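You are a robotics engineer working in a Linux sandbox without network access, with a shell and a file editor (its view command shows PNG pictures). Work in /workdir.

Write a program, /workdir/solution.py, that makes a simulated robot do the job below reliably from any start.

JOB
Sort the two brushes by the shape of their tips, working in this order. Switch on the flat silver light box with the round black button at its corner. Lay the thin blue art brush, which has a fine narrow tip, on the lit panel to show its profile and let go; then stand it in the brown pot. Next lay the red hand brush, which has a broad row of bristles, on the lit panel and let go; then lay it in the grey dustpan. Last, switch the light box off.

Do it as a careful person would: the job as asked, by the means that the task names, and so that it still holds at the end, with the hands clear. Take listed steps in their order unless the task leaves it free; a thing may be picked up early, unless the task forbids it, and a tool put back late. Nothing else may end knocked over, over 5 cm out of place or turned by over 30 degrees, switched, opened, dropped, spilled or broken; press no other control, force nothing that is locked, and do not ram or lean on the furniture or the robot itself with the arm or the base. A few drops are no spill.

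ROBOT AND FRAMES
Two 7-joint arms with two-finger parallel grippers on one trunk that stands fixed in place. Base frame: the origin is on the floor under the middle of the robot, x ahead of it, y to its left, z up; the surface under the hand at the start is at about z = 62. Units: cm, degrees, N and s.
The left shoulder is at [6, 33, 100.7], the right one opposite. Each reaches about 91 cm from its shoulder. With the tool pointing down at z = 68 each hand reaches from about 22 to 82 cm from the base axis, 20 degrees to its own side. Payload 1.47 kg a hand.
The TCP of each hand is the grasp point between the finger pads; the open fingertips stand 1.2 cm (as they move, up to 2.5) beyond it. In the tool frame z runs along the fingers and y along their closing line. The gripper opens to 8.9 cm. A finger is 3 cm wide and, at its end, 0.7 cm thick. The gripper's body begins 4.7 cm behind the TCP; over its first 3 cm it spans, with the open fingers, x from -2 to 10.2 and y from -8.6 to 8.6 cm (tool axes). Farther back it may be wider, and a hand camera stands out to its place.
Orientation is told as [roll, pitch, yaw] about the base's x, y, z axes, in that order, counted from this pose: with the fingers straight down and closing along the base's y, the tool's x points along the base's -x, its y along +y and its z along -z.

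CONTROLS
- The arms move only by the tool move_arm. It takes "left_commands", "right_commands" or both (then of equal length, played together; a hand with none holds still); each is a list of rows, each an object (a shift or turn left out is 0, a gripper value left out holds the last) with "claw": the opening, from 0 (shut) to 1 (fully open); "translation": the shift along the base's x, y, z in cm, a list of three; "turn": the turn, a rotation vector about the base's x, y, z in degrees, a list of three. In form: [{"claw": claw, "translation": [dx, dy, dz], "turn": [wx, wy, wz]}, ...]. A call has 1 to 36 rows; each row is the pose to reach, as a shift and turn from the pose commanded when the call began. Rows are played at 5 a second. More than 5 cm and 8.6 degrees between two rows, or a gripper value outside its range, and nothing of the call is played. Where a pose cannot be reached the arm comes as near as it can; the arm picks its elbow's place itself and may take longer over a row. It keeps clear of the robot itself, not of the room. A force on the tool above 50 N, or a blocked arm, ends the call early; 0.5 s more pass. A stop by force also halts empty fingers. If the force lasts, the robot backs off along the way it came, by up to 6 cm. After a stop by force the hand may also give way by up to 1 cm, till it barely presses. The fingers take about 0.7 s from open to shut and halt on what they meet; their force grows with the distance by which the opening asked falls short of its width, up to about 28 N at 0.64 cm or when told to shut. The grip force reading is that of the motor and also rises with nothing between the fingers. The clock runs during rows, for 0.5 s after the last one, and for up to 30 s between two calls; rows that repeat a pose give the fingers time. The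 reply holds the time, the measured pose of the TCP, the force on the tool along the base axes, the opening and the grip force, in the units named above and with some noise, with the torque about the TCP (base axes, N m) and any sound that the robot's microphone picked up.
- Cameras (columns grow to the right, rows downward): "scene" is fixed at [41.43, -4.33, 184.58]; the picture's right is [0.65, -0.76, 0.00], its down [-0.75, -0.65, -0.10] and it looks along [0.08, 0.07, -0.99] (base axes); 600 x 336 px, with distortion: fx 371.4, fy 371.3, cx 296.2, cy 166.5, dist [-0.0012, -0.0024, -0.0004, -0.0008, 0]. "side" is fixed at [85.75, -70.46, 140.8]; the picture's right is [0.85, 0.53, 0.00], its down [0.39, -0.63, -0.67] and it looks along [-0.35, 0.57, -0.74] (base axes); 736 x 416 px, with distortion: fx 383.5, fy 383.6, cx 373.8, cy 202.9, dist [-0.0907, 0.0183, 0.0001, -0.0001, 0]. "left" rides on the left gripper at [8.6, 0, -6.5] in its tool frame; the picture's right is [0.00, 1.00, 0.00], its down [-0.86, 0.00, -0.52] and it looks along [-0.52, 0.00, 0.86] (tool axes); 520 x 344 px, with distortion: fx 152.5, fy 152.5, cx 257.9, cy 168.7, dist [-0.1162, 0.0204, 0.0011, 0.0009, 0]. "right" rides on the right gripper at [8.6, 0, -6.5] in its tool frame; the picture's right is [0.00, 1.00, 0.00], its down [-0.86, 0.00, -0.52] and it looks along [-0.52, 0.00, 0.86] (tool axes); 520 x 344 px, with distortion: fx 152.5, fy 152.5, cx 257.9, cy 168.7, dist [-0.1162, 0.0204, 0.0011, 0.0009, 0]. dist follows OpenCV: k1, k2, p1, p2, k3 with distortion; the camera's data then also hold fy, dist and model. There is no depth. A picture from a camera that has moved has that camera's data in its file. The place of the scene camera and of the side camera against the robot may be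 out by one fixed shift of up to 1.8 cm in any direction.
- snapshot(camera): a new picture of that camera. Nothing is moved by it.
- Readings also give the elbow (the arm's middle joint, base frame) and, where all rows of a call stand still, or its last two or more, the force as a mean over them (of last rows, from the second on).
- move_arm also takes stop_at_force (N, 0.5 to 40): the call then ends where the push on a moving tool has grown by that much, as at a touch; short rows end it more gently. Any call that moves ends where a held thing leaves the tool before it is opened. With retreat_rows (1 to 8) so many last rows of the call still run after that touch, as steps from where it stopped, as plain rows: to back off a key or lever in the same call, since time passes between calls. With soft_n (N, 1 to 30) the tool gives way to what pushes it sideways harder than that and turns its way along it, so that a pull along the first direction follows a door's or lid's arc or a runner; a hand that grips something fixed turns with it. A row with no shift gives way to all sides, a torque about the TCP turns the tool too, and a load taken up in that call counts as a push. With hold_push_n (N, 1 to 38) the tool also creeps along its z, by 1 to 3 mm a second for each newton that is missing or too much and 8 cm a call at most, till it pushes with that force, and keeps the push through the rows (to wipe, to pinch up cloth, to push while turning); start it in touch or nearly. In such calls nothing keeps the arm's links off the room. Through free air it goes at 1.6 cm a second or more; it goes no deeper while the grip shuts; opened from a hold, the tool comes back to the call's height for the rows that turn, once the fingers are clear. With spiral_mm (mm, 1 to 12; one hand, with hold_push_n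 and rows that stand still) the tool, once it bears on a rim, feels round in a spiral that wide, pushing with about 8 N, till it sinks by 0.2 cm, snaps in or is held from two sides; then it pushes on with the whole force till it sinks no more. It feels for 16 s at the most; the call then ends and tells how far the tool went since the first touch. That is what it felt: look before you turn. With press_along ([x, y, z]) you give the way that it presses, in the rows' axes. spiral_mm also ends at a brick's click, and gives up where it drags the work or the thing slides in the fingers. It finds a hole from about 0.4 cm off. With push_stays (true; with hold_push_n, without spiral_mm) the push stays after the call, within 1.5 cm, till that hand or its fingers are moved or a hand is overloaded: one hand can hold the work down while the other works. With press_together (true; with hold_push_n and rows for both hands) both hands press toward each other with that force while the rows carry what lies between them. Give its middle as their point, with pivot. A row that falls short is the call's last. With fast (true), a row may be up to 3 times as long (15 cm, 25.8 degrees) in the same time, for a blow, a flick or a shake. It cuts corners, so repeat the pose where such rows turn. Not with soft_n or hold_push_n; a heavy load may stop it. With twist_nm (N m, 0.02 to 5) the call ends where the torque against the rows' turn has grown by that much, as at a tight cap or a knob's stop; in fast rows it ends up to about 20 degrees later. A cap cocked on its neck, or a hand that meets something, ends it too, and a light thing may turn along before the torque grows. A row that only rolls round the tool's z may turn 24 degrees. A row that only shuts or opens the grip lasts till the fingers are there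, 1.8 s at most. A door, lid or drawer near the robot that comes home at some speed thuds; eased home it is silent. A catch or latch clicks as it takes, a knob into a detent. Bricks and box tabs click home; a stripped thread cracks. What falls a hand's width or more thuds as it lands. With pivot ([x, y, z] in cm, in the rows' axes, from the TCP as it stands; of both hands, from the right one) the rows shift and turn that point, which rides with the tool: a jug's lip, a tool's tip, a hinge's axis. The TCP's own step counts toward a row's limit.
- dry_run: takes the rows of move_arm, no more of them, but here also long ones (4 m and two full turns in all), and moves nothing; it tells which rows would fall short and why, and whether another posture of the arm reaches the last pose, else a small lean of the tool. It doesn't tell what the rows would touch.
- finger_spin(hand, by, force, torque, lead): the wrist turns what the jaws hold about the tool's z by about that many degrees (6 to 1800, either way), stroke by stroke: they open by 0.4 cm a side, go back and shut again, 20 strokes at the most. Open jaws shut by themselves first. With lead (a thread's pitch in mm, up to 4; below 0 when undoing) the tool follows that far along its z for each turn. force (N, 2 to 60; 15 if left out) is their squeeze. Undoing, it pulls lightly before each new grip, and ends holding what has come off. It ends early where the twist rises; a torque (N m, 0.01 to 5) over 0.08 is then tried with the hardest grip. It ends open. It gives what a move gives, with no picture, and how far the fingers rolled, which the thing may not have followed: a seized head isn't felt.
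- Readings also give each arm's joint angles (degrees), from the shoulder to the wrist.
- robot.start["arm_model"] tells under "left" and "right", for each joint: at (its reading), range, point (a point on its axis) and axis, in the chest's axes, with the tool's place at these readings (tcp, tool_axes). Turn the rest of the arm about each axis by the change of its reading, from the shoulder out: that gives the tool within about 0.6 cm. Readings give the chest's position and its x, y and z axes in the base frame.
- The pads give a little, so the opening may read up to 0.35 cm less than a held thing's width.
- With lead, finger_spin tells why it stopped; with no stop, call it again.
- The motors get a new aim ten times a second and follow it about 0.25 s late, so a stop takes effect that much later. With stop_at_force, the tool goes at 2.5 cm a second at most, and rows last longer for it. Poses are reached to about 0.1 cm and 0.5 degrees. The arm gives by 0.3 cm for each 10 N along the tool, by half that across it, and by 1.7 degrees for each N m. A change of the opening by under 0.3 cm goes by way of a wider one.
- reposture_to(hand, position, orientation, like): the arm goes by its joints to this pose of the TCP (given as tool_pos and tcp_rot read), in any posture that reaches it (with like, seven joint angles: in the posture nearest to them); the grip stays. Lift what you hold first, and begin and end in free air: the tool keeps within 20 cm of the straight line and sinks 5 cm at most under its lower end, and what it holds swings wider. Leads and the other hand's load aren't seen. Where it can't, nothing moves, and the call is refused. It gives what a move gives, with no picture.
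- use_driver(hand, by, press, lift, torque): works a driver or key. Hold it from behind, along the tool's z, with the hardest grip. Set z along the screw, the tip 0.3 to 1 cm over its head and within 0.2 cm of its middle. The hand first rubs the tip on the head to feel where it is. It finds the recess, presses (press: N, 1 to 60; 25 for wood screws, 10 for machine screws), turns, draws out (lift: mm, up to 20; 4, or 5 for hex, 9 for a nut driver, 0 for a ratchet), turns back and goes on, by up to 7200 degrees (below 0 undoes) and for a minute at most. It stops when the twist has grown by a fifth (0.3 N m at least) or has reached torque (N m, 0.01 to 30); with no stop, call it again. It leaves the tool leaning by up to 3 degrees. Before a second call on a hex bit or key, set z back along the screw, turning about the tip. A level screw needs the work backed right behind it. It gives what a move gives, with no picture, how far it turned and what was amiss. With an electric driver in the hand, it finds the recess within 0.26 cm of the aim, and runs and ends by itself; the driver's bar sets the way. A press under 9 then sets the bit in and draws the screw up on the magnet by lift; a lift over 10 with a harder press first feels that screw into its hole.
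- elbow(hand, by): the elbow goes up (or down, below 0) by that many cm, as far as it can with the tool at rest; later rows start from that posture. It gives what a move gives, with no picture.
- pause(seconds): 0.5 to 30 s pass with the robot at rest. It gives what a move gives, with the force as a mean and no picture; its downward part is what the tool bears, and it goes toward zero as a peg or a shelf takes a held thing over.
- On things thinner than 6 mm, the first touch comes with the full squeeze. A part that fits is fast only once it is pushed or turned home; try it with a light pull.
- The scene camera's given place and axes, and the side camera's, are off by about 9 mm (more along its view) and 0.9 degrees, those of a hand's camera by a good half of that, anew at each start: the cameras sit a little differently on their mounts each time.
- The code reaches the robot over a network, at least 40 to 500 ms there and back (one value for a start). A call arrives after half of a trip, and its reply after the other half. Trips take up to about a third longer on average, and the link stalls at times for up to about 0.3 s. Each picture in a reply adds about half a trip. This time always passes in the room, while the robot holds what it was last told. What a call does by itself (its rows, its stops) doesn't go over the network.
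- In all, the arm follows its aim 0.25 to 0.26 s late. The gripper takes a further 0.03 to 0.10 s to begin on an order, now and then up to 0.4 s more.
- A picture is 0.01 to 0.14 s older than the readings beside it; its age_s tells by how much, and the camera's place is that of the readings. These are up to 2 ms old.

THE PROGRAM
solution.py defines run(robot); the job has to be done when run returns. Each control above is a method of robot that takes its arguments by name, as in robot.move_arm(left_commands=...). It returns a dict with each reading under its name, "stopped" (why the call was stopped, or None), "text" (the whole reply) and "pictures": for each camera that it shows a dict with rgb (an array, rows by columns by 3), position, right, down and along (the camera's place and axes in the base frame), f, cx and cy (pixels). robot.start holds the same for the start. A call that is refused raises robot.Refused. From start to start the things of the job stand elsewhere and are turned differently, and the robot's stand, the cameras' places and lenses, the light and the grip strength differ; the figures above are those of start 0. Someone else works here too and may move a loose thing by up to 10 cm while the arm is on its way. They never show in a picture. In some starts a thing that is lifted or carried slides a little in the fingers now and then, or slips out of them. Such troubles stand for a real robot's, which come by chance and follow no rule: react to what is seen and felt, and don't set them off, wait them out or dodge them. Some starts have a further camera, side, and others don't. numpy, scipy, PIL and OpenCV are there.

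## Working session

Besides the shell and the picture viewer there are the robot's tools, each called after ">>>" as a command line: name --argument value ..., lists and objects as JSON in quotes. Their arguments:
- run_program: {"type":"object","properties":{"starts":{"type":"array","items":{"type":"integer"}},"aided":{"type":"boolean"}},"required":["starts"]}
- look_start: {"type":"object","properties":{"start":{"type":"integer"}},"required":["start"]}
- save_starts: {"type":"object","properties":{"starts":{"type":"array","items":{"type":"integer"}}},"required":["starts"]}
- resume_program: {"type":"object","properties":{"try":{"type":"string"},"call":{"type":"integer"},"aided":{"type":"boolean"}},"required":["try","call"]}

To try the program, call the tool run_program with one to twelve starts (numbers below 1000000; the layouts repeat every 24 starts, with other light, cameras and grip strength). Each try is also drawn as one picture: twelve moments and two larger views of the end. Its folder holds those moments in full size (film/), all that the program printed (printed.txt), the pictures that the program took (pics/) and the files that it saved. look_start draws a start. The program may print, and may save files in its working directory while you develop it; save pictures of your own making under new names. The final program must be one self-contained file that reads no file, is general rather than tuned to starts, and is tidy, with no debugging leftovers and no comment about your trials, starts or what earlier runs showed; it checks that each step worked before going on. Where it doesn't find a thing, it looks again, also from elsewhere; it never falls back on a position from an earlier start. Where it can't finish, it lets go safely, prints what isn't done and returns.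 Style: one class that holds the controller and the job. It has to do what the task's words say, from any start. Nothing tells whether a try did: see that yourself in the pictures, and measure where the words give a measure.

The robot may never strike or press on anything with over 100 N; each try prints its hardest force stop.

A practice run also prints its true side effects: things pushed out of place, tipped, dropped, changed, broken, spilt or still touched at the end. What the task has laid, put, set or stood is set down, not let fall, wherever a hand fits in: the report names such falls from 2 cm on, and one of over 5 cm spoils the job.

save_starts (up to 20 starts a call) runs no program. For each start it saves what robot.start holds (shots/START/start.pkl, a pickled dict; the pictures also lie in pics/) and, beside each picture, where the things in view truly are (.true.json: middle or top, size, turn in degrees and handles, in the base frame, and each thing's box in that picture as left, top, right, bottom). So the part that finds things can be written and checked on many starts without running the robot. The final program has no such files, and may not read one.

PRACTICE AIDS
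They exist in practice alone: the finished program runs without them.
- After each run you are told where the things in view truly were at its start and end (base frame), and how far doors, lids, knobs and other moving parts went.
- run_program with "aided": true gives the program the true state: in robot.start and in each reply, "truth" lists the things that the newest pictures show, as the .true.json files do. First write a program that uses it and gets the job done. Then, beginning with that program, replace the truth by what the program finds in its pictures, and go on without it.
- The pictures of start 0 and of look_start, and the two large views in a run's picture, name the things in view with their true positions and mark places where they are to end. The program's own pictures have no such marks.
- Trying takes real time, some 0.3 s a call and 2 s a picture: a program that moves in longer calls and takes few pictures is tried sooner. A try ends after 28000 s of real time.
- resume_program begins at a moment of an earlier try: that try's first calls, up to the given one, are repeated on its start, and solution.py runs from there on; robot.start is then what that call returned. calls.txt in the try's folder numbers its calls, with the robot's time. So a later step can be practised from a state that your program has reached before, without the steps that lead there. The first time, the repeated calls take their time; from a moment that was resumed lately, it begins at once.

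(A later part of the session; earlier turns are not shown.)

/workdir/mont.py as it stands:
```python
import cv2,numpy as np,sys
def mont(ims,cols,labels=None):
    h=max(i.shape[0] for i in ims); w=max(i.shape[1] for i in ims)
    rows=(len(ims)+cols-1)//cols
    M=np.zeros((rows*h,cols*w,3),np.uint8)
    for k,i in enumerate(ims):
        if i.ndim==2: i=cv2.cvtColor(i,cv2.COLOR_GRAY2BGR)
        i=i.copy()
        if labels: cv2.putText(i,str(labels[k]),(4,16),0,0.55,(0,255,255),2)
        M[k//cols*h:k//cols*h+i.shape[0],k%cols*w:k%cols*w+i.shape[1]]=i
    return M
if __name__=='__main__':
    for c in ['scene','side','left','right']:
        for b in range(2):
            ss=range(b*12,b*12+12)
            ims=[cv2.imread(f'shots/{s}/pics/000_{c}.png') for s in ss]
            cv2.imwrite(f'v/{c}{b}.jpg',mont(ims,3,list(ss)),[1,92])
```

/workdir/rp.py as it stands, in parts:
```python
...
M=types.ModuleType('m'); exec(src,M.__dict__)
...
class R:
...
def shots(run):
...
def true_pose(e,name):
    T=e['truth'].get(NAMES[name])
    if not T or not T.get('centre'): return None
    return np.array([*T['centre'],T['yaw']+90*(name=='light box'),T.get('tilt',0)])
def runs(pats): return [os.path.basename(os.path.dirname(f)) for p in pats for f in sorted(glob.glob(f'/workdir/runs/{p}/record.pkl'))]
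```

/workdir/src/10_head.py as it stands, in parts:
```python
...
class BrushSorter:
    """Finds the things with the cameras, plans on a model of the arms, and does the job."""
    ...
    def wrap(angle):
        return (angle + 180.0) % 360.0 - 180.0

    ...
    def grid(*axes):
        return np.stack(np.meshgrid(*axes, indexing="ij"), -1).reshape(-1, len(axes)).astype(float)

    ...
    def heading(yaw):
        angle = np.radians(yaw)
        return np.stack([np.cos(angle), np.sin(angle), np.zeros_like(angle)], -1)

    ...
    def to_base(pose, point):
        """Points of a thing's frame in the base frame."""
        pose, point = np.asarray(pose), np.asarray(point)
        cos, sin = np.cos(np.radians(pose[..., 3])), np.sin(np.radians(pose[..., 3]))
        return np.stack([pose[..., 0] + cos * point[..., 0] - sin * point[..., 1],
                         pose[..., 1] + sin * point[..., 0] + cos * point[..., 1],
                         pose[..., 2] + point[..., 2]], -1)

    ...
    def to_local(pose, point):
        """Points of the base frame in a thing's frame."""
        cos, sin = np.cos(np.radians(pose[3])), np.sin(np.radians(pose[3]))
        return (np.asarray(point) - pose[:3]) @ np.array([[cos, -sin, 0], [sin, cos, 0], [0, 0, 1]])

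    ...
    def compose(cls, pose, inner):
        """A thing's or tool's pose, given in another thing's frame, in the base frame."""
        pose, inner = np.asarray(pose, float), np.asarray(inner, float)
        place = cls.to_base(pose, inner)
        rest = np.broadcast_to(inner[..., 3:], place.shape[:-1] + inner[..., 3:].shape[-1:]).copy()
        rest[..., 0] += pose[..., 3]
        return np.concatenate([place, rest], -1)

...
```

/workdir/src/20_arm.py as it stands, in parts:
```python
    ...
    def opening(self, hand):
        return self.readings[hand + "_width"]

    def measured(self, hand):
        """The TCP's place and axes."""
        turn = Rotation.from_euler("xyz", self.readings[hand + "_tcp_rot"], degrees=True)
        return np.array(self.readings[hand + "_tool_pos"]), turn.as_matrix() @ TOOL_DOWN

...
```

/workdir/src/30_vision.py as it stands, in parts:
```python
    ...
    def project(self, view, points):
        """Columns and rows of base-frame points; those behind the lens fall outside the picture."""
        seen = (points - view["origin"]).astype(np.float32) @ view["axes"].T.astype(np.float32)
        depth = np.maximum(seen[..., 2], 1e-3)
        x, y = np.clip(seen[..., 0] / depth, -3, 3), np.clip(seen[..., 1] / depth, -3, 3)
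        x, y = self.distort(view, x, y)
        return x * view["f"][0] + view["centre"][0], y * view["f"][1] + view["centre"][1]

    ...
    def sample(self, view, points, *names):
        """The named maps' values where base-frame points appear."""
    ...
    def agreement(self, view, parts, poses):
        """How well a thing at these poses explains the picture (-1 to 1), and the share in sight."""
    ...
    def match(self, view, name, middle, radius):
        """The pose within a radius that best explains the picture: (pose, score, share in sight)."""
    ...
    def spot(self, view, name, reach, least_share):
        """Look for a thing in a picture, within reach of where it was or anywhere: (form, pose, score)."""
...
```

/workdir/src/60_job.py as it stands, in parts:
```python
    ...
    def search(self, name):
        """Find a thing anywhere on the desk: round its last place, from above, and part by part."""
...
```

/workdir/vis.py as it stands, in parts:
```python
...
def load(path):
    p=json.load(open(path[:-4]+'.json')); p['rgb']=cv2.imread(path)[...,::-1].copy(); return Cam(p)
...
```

```bash
cd /workdir && cat > /tmp/pc.py <<'E'
import sys; sys.path.insert(0,'/workdir')
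from rp import *
from mont import mont
ims=[];labs=[]
for run in runs(sys.argv[1:]):
    for e in shots(run):
        if e['why'][0]!='pick': continue
        B,v,p=e['make'](); h=e['camera']; tcp=B.pose(h)[:3]
        name='art brush' if B.opening(h)<4 else 'hand brush'
        T=true_pose(e,name); old=B.things[name].copy()
        M.LEAST_SCORE[name]=-1
        pose,score,share=B.match(v,name,old,13)
        hit=B.spot(v,name,13,0.05)
        s0=B.agreement(v,B.shapes[name][3],old[None])
        txt='None'
        if hit: d=B.to_local(np.array([*T[:3],T[3]]),hit[1][:3]); txt=f"err {d[:2]} {B.wrap(hit[1][3]-T[3]):.0f}"
        print(run[4:],e['call'],name[0],f"z{T[2]:.0f} tilt{B.pose(h)[4]:.0f} flip{abs(B.wrap(B.pose(h)[3]-T[3])):.0f} rel{score/share:.2f} sh{share:.2f} at-expected {s0[0][0]/s0[1][0]:.2f}",txt, 'old',B.to_local(np.array([*T[:3],T[3]]),old[:3])[:2])
        if name[0]=='a': ims.append(cv2.imread(e['file'])[:300,130:390]); labs.append(f"{run[9:]} #{e['call']}")
cv2.imwrite('v/a.jpg',mont(ims[:12],6,labs),[1,88])
E
python3 /tmp/pc.py '014*' | sort -k3,3 -k4,4 -s
```

```text
start10 22 a z62 tilt0 flip0 rel0.89 sh1.00 at-expected 0.65 err [-0.1 -0.1] -1 old [ 0.2 -0. ]
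start11 22 a z62 tilt-20 flip0 rel0.99 sh0.97 at-expected 0.79 err [ 0.4 -0.1] -0 old [ 0.2 -0.1]
start12 21 a z62 tilt0 flip179 rel0.91 sh0.99 at-expected 0.66 err [0.3 0.1] 1 old [0.2 0.1]
start13 22 a z62 tilt-20 flip0 rel0.91 sh1.00 at-expected 0.74 err [-0.  -0.5] -0 old [-0.1 -0.5]
start14 22 a z62 tilt-20 flip0 rel0.98 sh1.00 at-expected 0.71 err [-0.2 -0.3] -0 old [-0.2 -0.2]
start16 22 a z62 tilt-20 flip0 rel0.98 sh1.00 at-expected 0.79 err [-0.7  0.1] 0 old [0.2 0. ]
start4 23 a z62 tilt20 flip180 rel0.44 sh1.00 at-expected 0.38 err [ 0.2 -0.2] -1 old [0.2 0. ]
start5 21 a z62 tilt-0 flip180 rel0.87 sh1.00 at-expected 0.73 err [0.3 0. ] -0 old [0.4 0.1]
start6 22 a z62 tilt-20 flip180 rel0.96 sh1.00 at-expected 0.73 err [ 0.2 -0.2] -0 old [ 0.1 -0.2]
start7 22 a z62 tilt-0 flip0 rel0.97 sh0.90 at-expected 0.80 err [0.6 0. ] -1 old [0.4 0. ]
start8 22 a z62 tilt20 flip179 rel0.56 sh1.00 at-expected 0.49 err [-0.1  0. ] -1 old [0.3 0.1]
start9 23 a z62 tilt20 flip179 rel0.42 sh0.94 at-expected 0.29 err [0.1 0.1] -2 old [0.1 0.3]
start10 36 a z65 tilt-22 flip2 rel0.99 sh1.00 at-expected 0.82 err [0.4 0.2] 2 old [0.2 0.2]
start11 36 a z65 tilt-22 flip2 rel1.00 sh1.00 at-expected 0.78 err [0.5 0.1] 1 old [0.2 0.1]
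start12 37 a z65 tilt-22 flip1 rel0.99 sh1.00 at-expected 0.60 err [0.5 0.3] 1 old [0.3 0.3]
start13 39 a z65 tilt-22 flip1 rel0.98 sh1.00 at-expected 0.88 err [ 0.4 -0.2] 2 old [ 0.3 -0.1]
start14 41 a z65 tilt-32 flip0 rel0.99 sh1.00 at-expected 0.80 err [ 0.5 -0.4] -1 old [ 0.4 -0.4]
start16 39 a z65 tilt-22 flip2 rel0.99 sh1.00 at-expected 0.79 err [0.2 0.2] 2 old [0.1 0.1]
start4 39 a z65 tilt-22 flip1 rel0.99 sh1.00 at-expected 0.75 err [ 0.3 -0.1] -2 old [ 0.3 -0.1]
start5 36 a z65 tilt-22 flip1 rel1.00 sh1.00 at-expected 0.66 err [ 0.4 -0.2] -1 old [ 0.1 -0.2]
start6 39 a z65 tilt-22 flip0 rel0.96 sh1.00 at-expected 0.81 err [0.3 0.1] -2 old [0.4 0.2]
start7 37 a z65 tilt-22 flip0 rel0.98 sh1.00 at-expected 0.88 err [0.3 0.2] -2 old [0.3 0.1]
start8 38 a z65 tilt-22 flip2 rel0.99 sh1.00 at-expected 0.80 err [ 0.4 -0.3] -2 old [ 0.  -0.2]
start9 38 a z65 tilt-22 flip2 rel0.99 sh1.00 at-expected 0.86 err [ 0.6 -0.3] -2 old [ 0.3 -0.2]
start10 52 h z66 tilt0 flip180 rel0.90 sh0.97 at-expected 0.82 err [-0.7  0. ] 180 old [0.4 0.1]
start11 53 h z66 tilt0 flip180 rel0.91 sh0.96 at-expected 0.81 err [-1.2  0. ] -179 old [0.3 0.1]
start12 55 h z66 tilt-0 flip179 rel0.91 sh0.96 at-expected 0.90 err [-0.6 -0.2] 179 old [ 0.  -0.1]
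start13 59 h z66 tilt0 flip180 rel0.96 sh0.94 at-expected 0.87 err [1.2 0.6] 0 old [0.2 0.6]
start14 60 h z66 tilt-0 flip0 rel0.96 sh0.72 at-expected 0.95 err [-0.4 -0.4] 0 old [-0.2 -0.3]
start16 57 h z66 tilt-0 flip0 rel0.89 sh0.77 at-expected 0.86 err [1.8 0.2] -0 old [0.4 0.1]
start4 55 h z66 tilt15 flip0 rel0.69 sh0.76 at-expected 0.65 err [ 1.6 -0.2] 0 old [ 0.4 -0. ]
start5 53 h z66 tilt0 flip0 rel0.90 sh0.79 at-expected 0.91 err [ 1.2 -0.2] 0 old [ 0.  -0.2]
start6 58 h z66 tilt15 flip179 rel0.97 sh0.97 at-expected 0.95 err [-0.3  0. ] -1 old [ 0.2 -0.2]
start7 52 h z66 tilt0 flip180 rel0.92 sh0.96 at-expected 0.78 err [-0.2 -0. ] 179 old [0.3 0. ]
start8 53 h z66 tilt15 flip179 rel0.92 sh0.94 at-expected 0.90 err [0.2 0.1] -0 old [0.5 0.1]
start9 53 h z66 tilt-0 flip180 rel0.93 sh0.96 at-expected 0.78 err [-0.5 -0. ] 179 old [0.1 0.2]
start11 69 h z68 tilt15 flip180 rel0.95 sh0.98 at-expected 0.94 err [-0.5  0.1] -1 old [-0.1  0.1]
start12 70 h z68 tilt0 flip0 rel0.87 sh0.78 at-expected 0.83 err [ 1.5 -0.1] -0 old [ 0.3 -0.1]
start13 73 h z68 tilt0 flip180 rel0.96 sh0.93 at-expected 0.86 err [1.4 0.6] 0 old [0.1 0.5]
start14 74 h z68 tilt-0 flip0 rel0.93 sh0.74 at-expected 0.92 err [-0.4 -0.4] 0 old [-0.1 -0.2]
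start16 72 h z68 tilt0 flip179 rel0.87 sh0.88 at-expected 0.72 err [1.1 0. ] -179 old [-0.3  0.1]
start5 68 h z68 tilt-30 flip179 rel0.76 sh0.75 at-expected 0.71 err [ 0.5 -0. ] -1 old [0.2 0. ]
start6 73 h z68 tilt-15 flip1 rel0.90 sh0.75 at-expected 0.70 err [-2.5  0.1] -1 old [ 0.1 -0.1]
start7 68 h z68 tilt15 flip180 rel0.95 sh0.95 at-expected 0.94 err [-0.6  0. ] 0 old [-0.3  0.1]
start8 69 h z68 tilt-30 flip0 rel0.88 sh0.74 at-expected 0.62 err [-6.   0.2] -179 old [-0.2 -0. ]
start9 68 h z68 tilt-15 flip0 rel0.93 sh0.75 at-expected 0.78 err [-1.6 -0.2] -1 old [-0.  -0.3]
```

View /workdir/v/a.jpg

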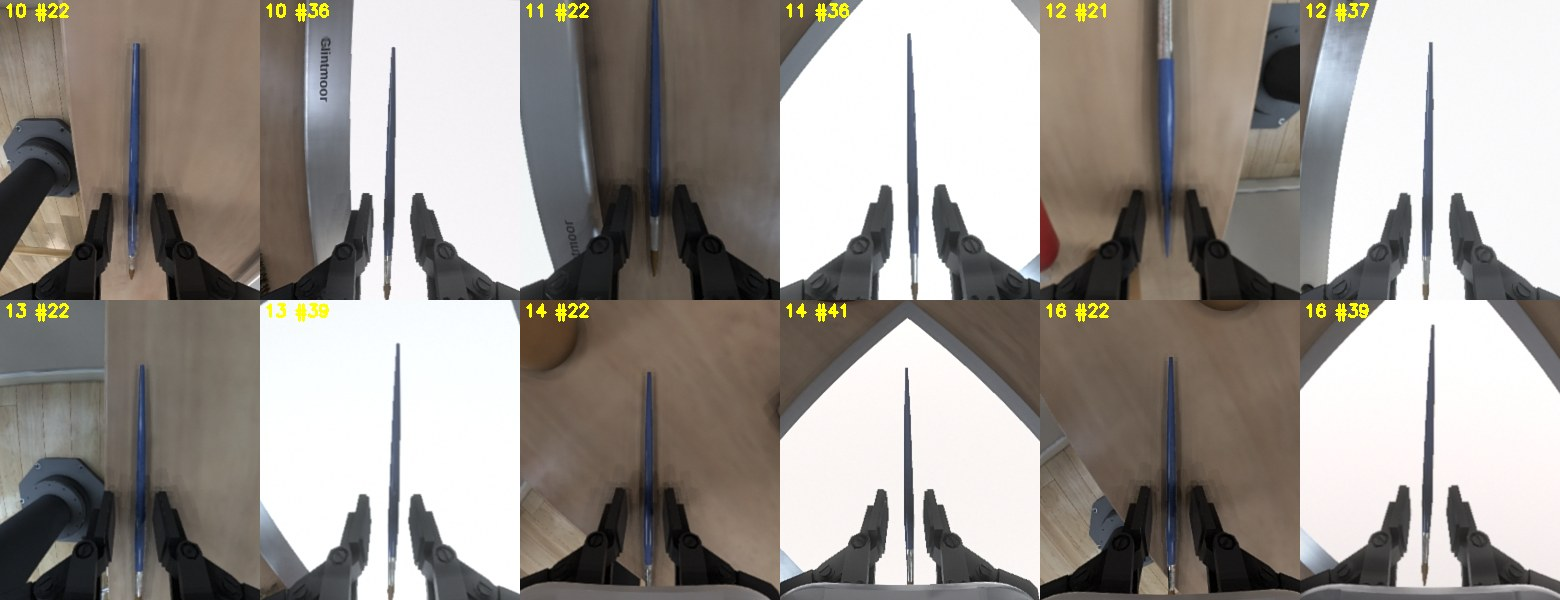

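```bash
cd /workdir && cat > /tmp/pc2.py <<'E'
import sys; sys.path.insert(0,'/workdir')
from rp import *
rows=[]
shifts=[(0,0,0),(2,0,0),(-2,0,0),(4,0,0),(-4,0,0),(6,0,0),(-6,0,0),(9,0,0),(-9,0,0),(0,1.2,0),(0,0,12)]
for run in runs(sys.argv[1:]):
    for e in shots(run):
        if e['why'][0]!='pick' or e['readings'][e['camera']+'_width']<4: continue
        B,v,p=e['make'](); name='hand brush'; old=B.things[name]
        r=[]
        for x,y,a in shifts:
            nud=B.compose(B.compose(old,[x,y,0,a]),B.grid([-1,0,1],[-.4,0,.4],0,[-2,0,2]))
            s,sh=B.agreement(v,B.shapes[name][3],nud); r.append((s/sh).max())
        rows.append(r)
np.set_printoptions(precision=2)
print(shifts); print(np.percentile(rows,[0,10,50,90,100],axis=0))
E
python3 /tmp/pc2.py '014*'; for d in runs/014_*; do case $d in *start10|*start4) continue;; esac; python3 - $d <<'E'
import sys,re
n=0
for l in open(sys.argv[1]+'/printed.txt'):
    m=re.match(r'#(\d+)',l)
    if m: n=int(m[1])
    m=re.search(r'^   (.*?): True .* d(\S+) .*err \[ *(\S+) +(\S+) *\] (\S+)',l)
    if m and (max(abs(float(m[3])),abs(float(m[4])))>max(1.5,float(m[2])) or abs(float(m[5]))>8): print(sys.argv[1][9:],n,l.strip()[:130])
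E
done
```

```text
[(0, 0, 0), (2, 0, 0), (-2, 0, 0), (4, 0, 0), (-4, 0, 0), (6, 0, 0), (-6, 0, 0), (9, 0, 0), (-9, 0, 0), (0, 1.2, 0), (0, 0, 12)]
[[0.67 0.64 0.62 0.54 0.53 0.52 0.46 0.45 0.36 0.36 0.17]
 [0.72 0.68 0.67 0.64 0.6  0.59 0.54 0.52 0.48 0.44 0.23]
 [0.89 0.89 0.82 0.84 0.74 0.87 0.69 0.84 0.59 0.52 0.28]
 [0.95 0.95 0.9  0.94 0.84 0.97 0.8  0.88 0.79 0.6  0.37]
 [0.96 0.99 0.93 0.98 0.87 1.   0.85 0.96 0.84 0.7  0.46]]
start11 80 hand brush: True [ 72.1 -19.8  62.  245.2]  d1.2 sc [0.59] err [4.3 8. ] -2 tilt 0
start13 86 hand brush: True [ 61.5 -21.6  62.  251.3]  d1.1 sc [0.65] err [2.9 6.4] -2 tilt 0
start13 98 hand brush: True [ 61.5 -21.6  62.  251.2]  d1.1 sc [0.66] err [2.9 6.4] -2 tilt 0
start13 110 hand brush: True [ 61.6 -21.6  62.  251.2]  d1.1 sc [0.66] err [3.  6.4] -2 tilt 0
start14 85 dustpan: True [ 64.5 -35.3  62.  356.3]  d1.2 sc [0.5] err [-0.6  1.9] 2 tilt 0
start14 85 hand brush: True [ 67.5 -32.8  62.  297.8]  d1.3 sc [0.62] err [-4.1  8.4] -176 tilt 1
start16 83 hand brush: True [ 67.  -28.5  62.  249.3]  d1.2 sc [0.67] err [2.6 5.3] -1 tilt 0
start5 25 pot: True [43.7 39.5 62.   0. ]  d1.8 sc [0.66] err [ 1.2 -2. ] 0 tilt 0
start8 19 pot: True [59.6 35.5 62.   0. ]  d1.0 sc [0.69] err [ 0.2 -1.9] 0 tilt 0
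start8 42 pot: True [59.6 35.5 62.   0. ]  d1.0 sc [0.56] err [ 0.2 -1.9] 0 tilt 0
start9 50 pot: True [51.2 45.6 62.   0. ]  d2.4 sc [0.48] err [ 0.3 -4.2] -0 tilt 0
start9 80 pot: True [51.2 45.6 62.   0. ]  d2.4 sc [0.64] err [ 0.3 -4.2] -0 tilt 0
```

```bash
cd /workdir && cat > /tmp/pc3.py <<'E'
import sys; sys.path.insert(0,'/workdir')
from rp import *
from mont import mont
ims=[];labs=[]
for run in runs(sys.argv[1:]):
    for e in shots(run):
        if e['why'][0]!='stand': continue
        B,v,p=e['make'](); h=e['camera']; T=true_pose(e,'pot')
        if e['state']['held']:
            pose,score,share=B.match(v,'pot',B.things['pot'],13); txt=f"pot rel{score/share:.2f} sh{share:.2f} err {(pose-T[:4])[:2]} old {(B.things['pot']-T[:4])[:2]} z{B.pose(h)[2]:.1f}"
        else:
            pose,score,share=B.match(v,'standing brush',B.things['pot'],0.5); A=true_pose(e,'art brush')
            hit=B.match(v,'art brush',B.things['pot'],13)
            txt+=f" | stand rel{score/max(share,.01):.2f} sc{score:.2f} dyaw {B.wrap(pose[3]-A[3]) if A is not None else 999:.0f} lying {hit[1]:.2f}/{hit[2]:.2f} {B.spot(v,'art brush',13,0.3) is not None}"; print(run[9:],txt)
        ims.append(cv2.imread(e['file'])[:300,130:390]); labs.append(f"{run[9:]} #{e['call']}")
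cv2.imwrite('v/a.jpg',mont(ims[:12],6,labs),[1,88])
E
python3 /tmp/pc3.py '014*'
```

```text
10 pot rel0.79 sh0.93 err [-0.4  1.3] old [0.1 0. ] z75.8 | stand rel0.70 sc0.70 dyaw -178 lying 0.05/0.05 False
11 pot rel0.84 sh0.89 err [-0.2  0.8] old [0.  0.4] z75.7 | stand rel0.74 sc0.74 dyaw -173 lying 0.05/0.05 False
12 pot rel0.70 sh0.92 err [1.5 0.5] old [0.5 0.4] z75.7 | stand rel0.70 sc0.70 dyaw 172 lying 0.21/0.21 False
13 pot rel0.73 sh0.92 err [0.5 1.1] old [0.5 0.7] z75.9 | stand rel0.73 sc0.73 dyaw -173 lying 0.21/0.21 False
14 pot rel0.83 sh0.94 err [-0.2  1.1] old [0.4 0.6] z76.4 | stand rel0.77 sc0.77 dyaw 173 lying 0.53/1.00 False
16 pot rel0.72 sh0.89 err [0.  0.9] old [0.3 0.1] z77.2 | stand rel0.79 sc0.79 dyaw -172 lying 0.21/0.21 False
4 pot rel0.76 sh0.89 err [0.2 1. ] old [-0.1  0.3] z77.5 | stand rel0.76 sc0.76 dyaw 169 lying 0.55/1.00 False
5 pot rel0.76 sh0.96 err [-0.6  1.1] old [ 0.7 -0.6] z75.7 | stand rel0.78 sc0.78 dyaw -166 lying 0.37/1.00 False
6 pot rel0.78 sh0.92 err [0.3 1.1] old [ 0.  -0.2] z75.9 | stand rel0.77 sc0.77 dyaw -171 lying 0.20/0.21 False
7 pot rel0.77 sh0.93 err [-0.2  1.5] old [0.  0.6] z75.9 | stand rel0.77 sc0.77 dyaw -168 lying 0.46/1.00 False
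8 pot rel0.68 sh0.94 err [-0.4  0.6] old [ 0.2 -1.9] z75.5 | stand rel0.71 sc0.71 dyaw 174 lying 0.20/0.21 False
9 pot rel0.74 sh0.91 err [-0.2  0.4] old [0.3 0.5] z75.8 | stand rel0.74 sc0.74 dyaw 169 lying 0.20/0.21 False
```

View /workdir/v/a.jpg

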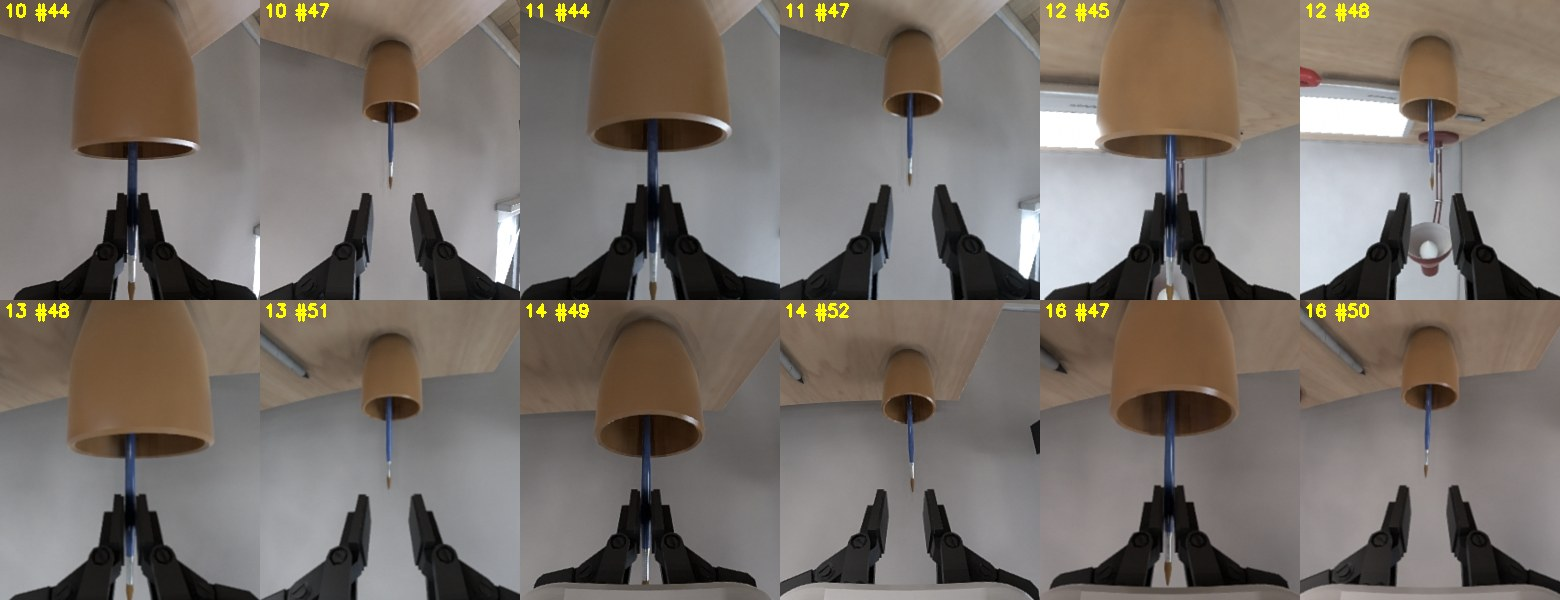

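```bash
cd /workdir && cat > /tmp/tq.py <<'E'
import sys; sys.path.insert(0,'/workdir')
from rp import *
np.set_printoptions(precision=2)
for run in runs(sys.argv[1:]):
    rec=pickle.load(open(f'/workdir/runs/{run}/record.pkl','rb')); B=M.BrushSorter(R(rec['start'])); out=[]
    for e in rec['log']:
        if e['state']['held']!='hand brush' or e['why'][0]!='close_look': continue
        h=e['state']['holder']; B.readings=e['readings']; T=true_pose(e,'hand brush'); tcp,tool=B.measured(h)
        if T is None: continue
        ax=B.heading(T[3]); tq=np.array(B.readings[h+'_torque'])
        out.append(f"tcp@{(tcp-T[:3])@ax:.1f} com@{(tcp-T[:3])@ax+100*tq@np.cross([0,0,1],ax)/2.3:.1f} F{B.readings[h+'_ft_force'][2]}")
    if out: print(run[4:],out)
E
python3 /tmp/tq.py '01[034]*' | head -14
cat > dm.py <<'E'
# gather finder errors with view features
from rp import *
rng=np.random.default_rng(0); rows=[]
for run in runs(sys.argv[2:]):
    for e in shots(run):
        if e['camera']=='scene': continue
        B=None
        for name in ('pot','dustpan','hand brush','art brush'):
            T=true_pose(e,name)
            if T is None or e['state']['held']==name or (T[4]>15) or (name=='hand brush' and T[2]<65.5): continue
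            if B is None: B,v,p=e['make']()
            B.things[name]=np.array([T[0]+rng.uniform(-4,4),T[1]+rng.uniform(-4,4),62,T[3]]); M.LEAST_SCORE[name]=-1
            if B.agreement(v,B.shapes[name][3],np.array([[*T[:2],62,T[3]]]))[1][0]<0.15: continue
            hit=B.spot(v,name,12,0.05)
            if not hit: continue
            d=hit[1][:3]-v['origin']
            rows.append(dict(run=run,call=e['call'],name=name,why=e['why'],held=e['state']['held'],dist=np.linalg.norm(d),h=-d[2],rel=hit[2]/hit[3],share=hit[3],err=np.linalg.norm(hit[1][:2]-T[:2]),ang=abs(B.wrap(hit[1][3]-T[3]))*(name!='pot')))
pickle.dump(rows,open(sys.argv[1],'wb'))
E
(python3 dm.py /tmp/dm1.pkl '014_start[4-9]' '010*' &  python3 dm.py /tmp/dm2.pkl '014_start1[1-6]' '013_start1[0-5]'; wait)
```

```text
start0 ['tcp@2.4 com@4.5 F-2.0', 'tcp@2.1 com@4.2 F-2.5']
start1 ['tcp@2.5 com@4.3 F-2.7', 'tcp@3.5 com@4.8 F-3.0', 'tcp@3.6 com@5.8 F-3.2', 'tcp@3.6 com@4.9 F-2.8']
start2 ['tcp@3.3 com@2.0 F-2.3', 'tcp@5.1 com@3.9 F-2.2']
start3 ['tcp@2.7 com@3.5 F-2.0', 'tcp@3.5 com@3.1 F-2.6']
start15 ['tcp@0.5 com@4.8 F-3.2', 'tcp@5.2 com@4.3 F-2.9']
start11 ['tcp@3.3 com@3.3 F-2.7', 'tcp@3.6 com@3.6 F-2.9']
start12 ['tcp@2.9 com@3.8 F-2.6', 'tcp@3.3 com@5.1 F-2.4']
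start13 ['tcp@3.2 com@2.4 F-2.7', 'tcp@2.9 com@3.9 F-1.6', 'tcp@3.0 com@3.1 F-4.0']
start14 ['tcp@2.7 com@3.5 F-1.8', 'tcp@2.8 com@3.1 F-2.1']
start16 ['tcp@3.5 com@3.5 F-3.3', 'tcp@2.7 com@3.0 F-2.2']
start4 ['tcp@2.8 com@3.7 F-2.5']
start5 ['tcp@3.0 com@3.1 F-2.5', 'tcp@2.0 com@3.9 F-1.8']
start6 ['tcp@3.8 com@3.3 F-1.9', 'tcp@3.6 com@2.0 F-3.2']
start7 ['tcp@3.2 com@4.0 F-1.9', 'tcp@3.3 com@4.7 F-2.9']Traceback (most recent call last):
  File "/workdir/dm.py", line 14, in <module>
    hit=B.spot(v,name,12,0.05)
  File "<string>", line 601, in spot
  File "<string>", line 506, in match
  File "<string>", line 551, in ground
KeyError: 'light box'
Traceback (most recent call last):
  File "/workdir/dm.py", line 14, in <module>
    hit=B.spot(v,name,12,0.05)
  File "<string>", line 601, in spot
  File "<string>", line 506, in match
  File "<string>", line 551, in ground
KeyError: 'light box'
```

```bash
cd /workdir && sed -i "s/if e\['camera'\]=='scene': continue/if e['camera']=='scene' or 'desk' not in e['state']['things']: continue/" dm.py && (python3 dm.py /tmp/dm1.pkl '014_start[4-9]' '010*' &  python3 dm.py /tmp/dm2.pkl '014_start1[1-6]' '013_start1[0-5]'; wait); cat > ds.py <<'E'
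import pickle,numpy as np,sys
rows=sum([pickle.load(open(f,'rb')) for f in sys.argv[1:]],[])
for name in ('pot','dustpan','hand brush','art brush'):
    rs=[r for r in rows if r['name']==name]; print('##',name,len(rs))
    for slo,shi in ((0.3,0.6),(0.6,0.85),(0.85,0.97),(0.97,1.01)):
        out=[]
        for lo,hi in ((0.2,0.45),(0.45,0.6),(0.6,0.7),(0.7,0.8),(0.8,1.01)):
            q=[r for r in rs if slo<=r['share']<shi and lo<=r['rel']<hi]
            if not q: out.append(' '*24); continue
            e=np.array([r['err']/(0.3+0.0006*r['dist']**2) for r in q])
            out.append(f"n{len(q):3d} {np.median(e):4.1f} {np.percentile(e,90):4.1f} {e.max():4.1f} f{sum(r['ang']>15 for r in q):2d} ")
        print(slo,'|'.join(out))
E
python3 ds.py /tmp/dm1.pkl /tmp/dm2.pkl
```

```text
## pot 270
0.3 n  2  4.3  5.9  6.3 f 0 |n  4  0.6 10.3 14.4 f 0 |n 30  0.2  1.0  5.0 f 0 |n 20  0.7  1.1  1.6 f 0 |n 17  0.6  0.9  0.9 f 0 
0.6 n  1  0.2  0.2  0.2 f 0 |n  7  0.7  2.4  3.3 f 0 |n 14  0.3  0.8  1.6 f 0 |n  8  0.6  1.0  1.1 f 0 |n  3  0.3  0.5  0.6 f 0 
0.85 n  2  1.1  1.2  1.3 f 0 |n  2  0.6  0.7  0.7 f 0 |n 11  0.5  1.6  3.8 f 0 |n 12  2.4  2.9  3.6 f 0 |n  3  2.1  2.3  2.4 f 0 
0.97 n  7  0.4  0.8  1.3 f 0 |n 14  0.7  1.3  1.7 f 0 |n 58  0.6  1.2  1.9 f 0 |n 21  0.3  0.8  1.0 f 0 |                        
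## dustpan 308
0.3 n  2  4.8  6.1  6.4 f 2 |n 13  2.8  6.7  8.9 f 9 |n  4  6.3  6.5  6.6 f 2 |n  8  1.0  7.4  8.8 f 2 |n 28  1.3  1.8  4.8 f 0 
0.6 n  6  2.0  4.9  6.8 f 3 |n  6  0.5  5.5  5.9 f 1 |n  5  0.7  0.8  0.9 f 0 |n 15  0.3  0.5  1.0 f 0 |n 62  0.4  1.0  1.4 f 0 
0.85 n  3  1.0  5.5  6.6 f 1 |n  1  0.3  0.3  0.3 f 0 |n  2  0.9  0.9  0.9 f 0 |n  1  0.8  0.8  0.8 f 0 |n 20  0.5  0.8  0.8 f 0 
0.97 n  4  0.5  7.3 10.1 f 0 |n  8  0.6  1.1  1.6 f 0 |n 15  0.3  0.8  1.4 f 0 |n  8  0.5  0.7  0.8 f 0 |n 85  0.3  0.6  0.9 f 0 
## hand brush 279
0.3 n  1  9.3  9.3  9.3 f 1 |                        |                        |n  6  1.3  2.0  2.2 f 4 |n 20  0.8  3.7  4.2 f 8 
0.6                         |n  2  4.6  6.7  7.2 f 2 |n  2  2.9  3.7  3.9 f 1 |n 11  1.0  2.2  2.4 f 3 |n 52  0.8  2.8 12.2 f 2 
0.85                         |                        |n  7  7.6  8.9  9.4 f 0 |n 10  2.9  6.3  6.4 f 0 |n 39  0.6  2.7  3.2 f 6 
0.97                         |                        |n  1  0.2  0.2  0.2 f 0 |n  6  0.5  1.0  1.0 f 2 |n118  0.3  0.7  1.4 f 1 
## art brush 140
0.3                         |                        |n  1  0.2  0.2  0.2 f 0 |                        |n  1  0.5  0.5  0.5 f 0 
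0.6                         |                        |n  1  0.0  0.0  0.0 f 0 |n  1  0.0  0.0  0.0 f 0 |n  1  0.3  0.3  0.3 f 0 
0.85 n  1  0.6  0.6  0.6 f 0 |                        |                        |n  1  0.3  0.3  0.3 f 0 |n  2  1.0  1.5  1.6 f 0 
0.97 n 10  0.4  0.5  0.6 f 0 |n  8  0.3  0.3  0.3 f 0 |n 18  0.3  0.4  0.6 f 0 |n  9  0.2  0.5  0.5 f 0 |n 86  0.6  1.0  1.8 f 0 
```

```bash
cd /workdir && python3 - <<'E'
import pickle,numpy as np
rows=sum([pickle.load(open(f,'rb')) for f in ('/tmp/dm1.pkl','/tmp/dm2.pkl')],[])
rows=[r for r in rows if r['run'].startswith('014') and r['why'][0]=='close_look']
def show(t,q): print(t,' '.join(f"{r['share']:.2f}/{r['rel']:.2f}/{r['err']:.1f}{'F' if r['ang']>15 else ''}" for r in sorted(q,key=lambda r:r['share'])[:16]))
show('pot',[r for r in rows if r['name']=='pot' and r['held']=='art brush' and r['dist']<33 and r['h']>18])
show('pan',[r for r in rows if r['name']=='dustpan' and r['held']=='hand brush' and r['dist']<30])
show('hand pick',[r for r in rows if r['name']=='hand brush' and r['why'][1]=='pick' and r['dist']<30])
show('hand lay',[r for r in rows if r['name']=='hand brush' and r['why'][1]=='lay' and r['dist']<30])
E
cat > /tmp/fb.py <<'E'
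import sys; sys.path.insert(0,'/workdir')
from rp import *
from mont import mont
ims=[]
for e in shots('014_start10'):
    if e['call'] not in (57,59,63): continue
    B,v,p=e['make'](); T=true_pose(e,'hand brush'); print(e['truth']['hand brush'])
    for z in (62.9,65.4):
        pts=B.to_base(np.array([T[0],T[1],z,T[3]]),B.grid(np.arange(-6,6,0.05),np.arange(-16,16,0.05),0)[:,[1,0,2]]).reshape(240,640,3)
        c,r=B.project(v,pts); im=cv2.remap(p['rgb'][...,::-1].copy(),c.astype(np.float32),r.astype(np.float32),1)
        for k in range(0,640,40): cv2.line(im,(k,0),(k,6),(0,255,255))
        for k in range(0,240,20): cv2.line(im,(0,k),(8,k),(0,255,255))
        ims.append(im)
    for y in np.arange(-5,5.1,1):
        t=B.sample(v,B.to_base(np.array([T[0],T[1],64.8,T[3]]),B.grid(np.linspace(0,12,13),y,0)),'tone').mean(0)
        if e['call']==59: print(y,np.round([t.mean(),t[0]-t[1],t[1]-t[2]],2).tolist(),end=' ')
cv2.imwrite('v/a.jpg',mont(ims,2),[1,90])
E
python3 /tmp/fb.py | cut -c1-500
```

```text
pot 0.78/0.73/0.2 0.80/0.69/0.5 0.81/0.75/0.8 0.83/0.70/0.4 0.83/0.71/0.6 0.84/0.67/1.4 0.84/0.72/0.3 0.87/0.72/0.3 0.87/0.69/0.9 0.89/0.49/0.6 0.89/0.70/0.9
pan 0.56/0.77/0.6 0.56/0.90/1.1 0.61/0.99/0.6 0.62/0.80/0.3 0.65/0.91/0.5 0.70/0.90/0.5 0.73/0.82/0.4 0.78/0.84/0.5 0.84/0.82/0.8 0.84/0.99/0.5 0.85/0.97/0.3
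hand pick 0.34/0.84/1.0F 0.39/0.84/1.1F 0.49/0.99/0.3F 0.50/1.00/0.5F 0.78/0.93/0.4 0.82/0.93/0.5 0.88/0.99/0.4 0.88/1.00/0.2 0.88/0.81/0.3 0.88/1.00/0.4 0.88/0.88/0.3 0.88/1.00/0.4 0.97/0.78/0.3 0.99/0.75/0.2 1.00/0.79/0.2 1.00/1.00/0.2
hand lay 0.68/0.90/0.9 0.88/0.92/0.1 0.88/0.86/0.3 0.88/0.87/0.3 0.93/0.95/1.3 0.93/0.95/0.7 0.99/1.00/0.8 1.00/0.99/0.7 1.00/1.00/0.7 1.00/0.91/0.3 1.00/0.85/0.2 1.00/0.97/0.4 1.00/0.86/0.0 1.00/1.00/0.2 1.00/0.88/0.2 1.00/0.85/0.0
{'name': 'hand brush', 'centre': [51.0, 12.8, 63.8], 'size': [28.4, 3.6, 7.8], 'yaw': -83.0, 'tilt': 90, 'foot_top_z': [62.0, 65.6], 'handles': [[52.3, 21.5, 63.8]]}
{'name': 'hand brush', 'centre': [51.0, 12.8, 63.8], 'size': [28.4, 3.6, 7.8], 'yaw': -83.0, 'tilt': 90, 'foot_top_z': [62.0, 65.6], 'handles': [[52.3, 21.5, 63.8]]}
-5.0 [0.009999999776482582, -0.009999999776482582, -0.009999999776482582] -4.0 [-0.14000000059604645, -0.03999999910593033, 0.03999999910593033] -3.0 [-0.4099999964237213, -0.05999999865889549, 0.07999999821186066] -2.0 [-0.49000000953674316, -0.05999999865889549, 0.07999999821186066] -1.0 [-0.5600000023841858, -0.05999999865889549, 0.10000000149011612] 0.0 [-0.6899999976158142, -0.05999999865889549, 0.10000000149011612] 1.0 [-0.3799999952316284, 0.6100000143051147, -0.18000000715255737] 2.0 [-0
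```

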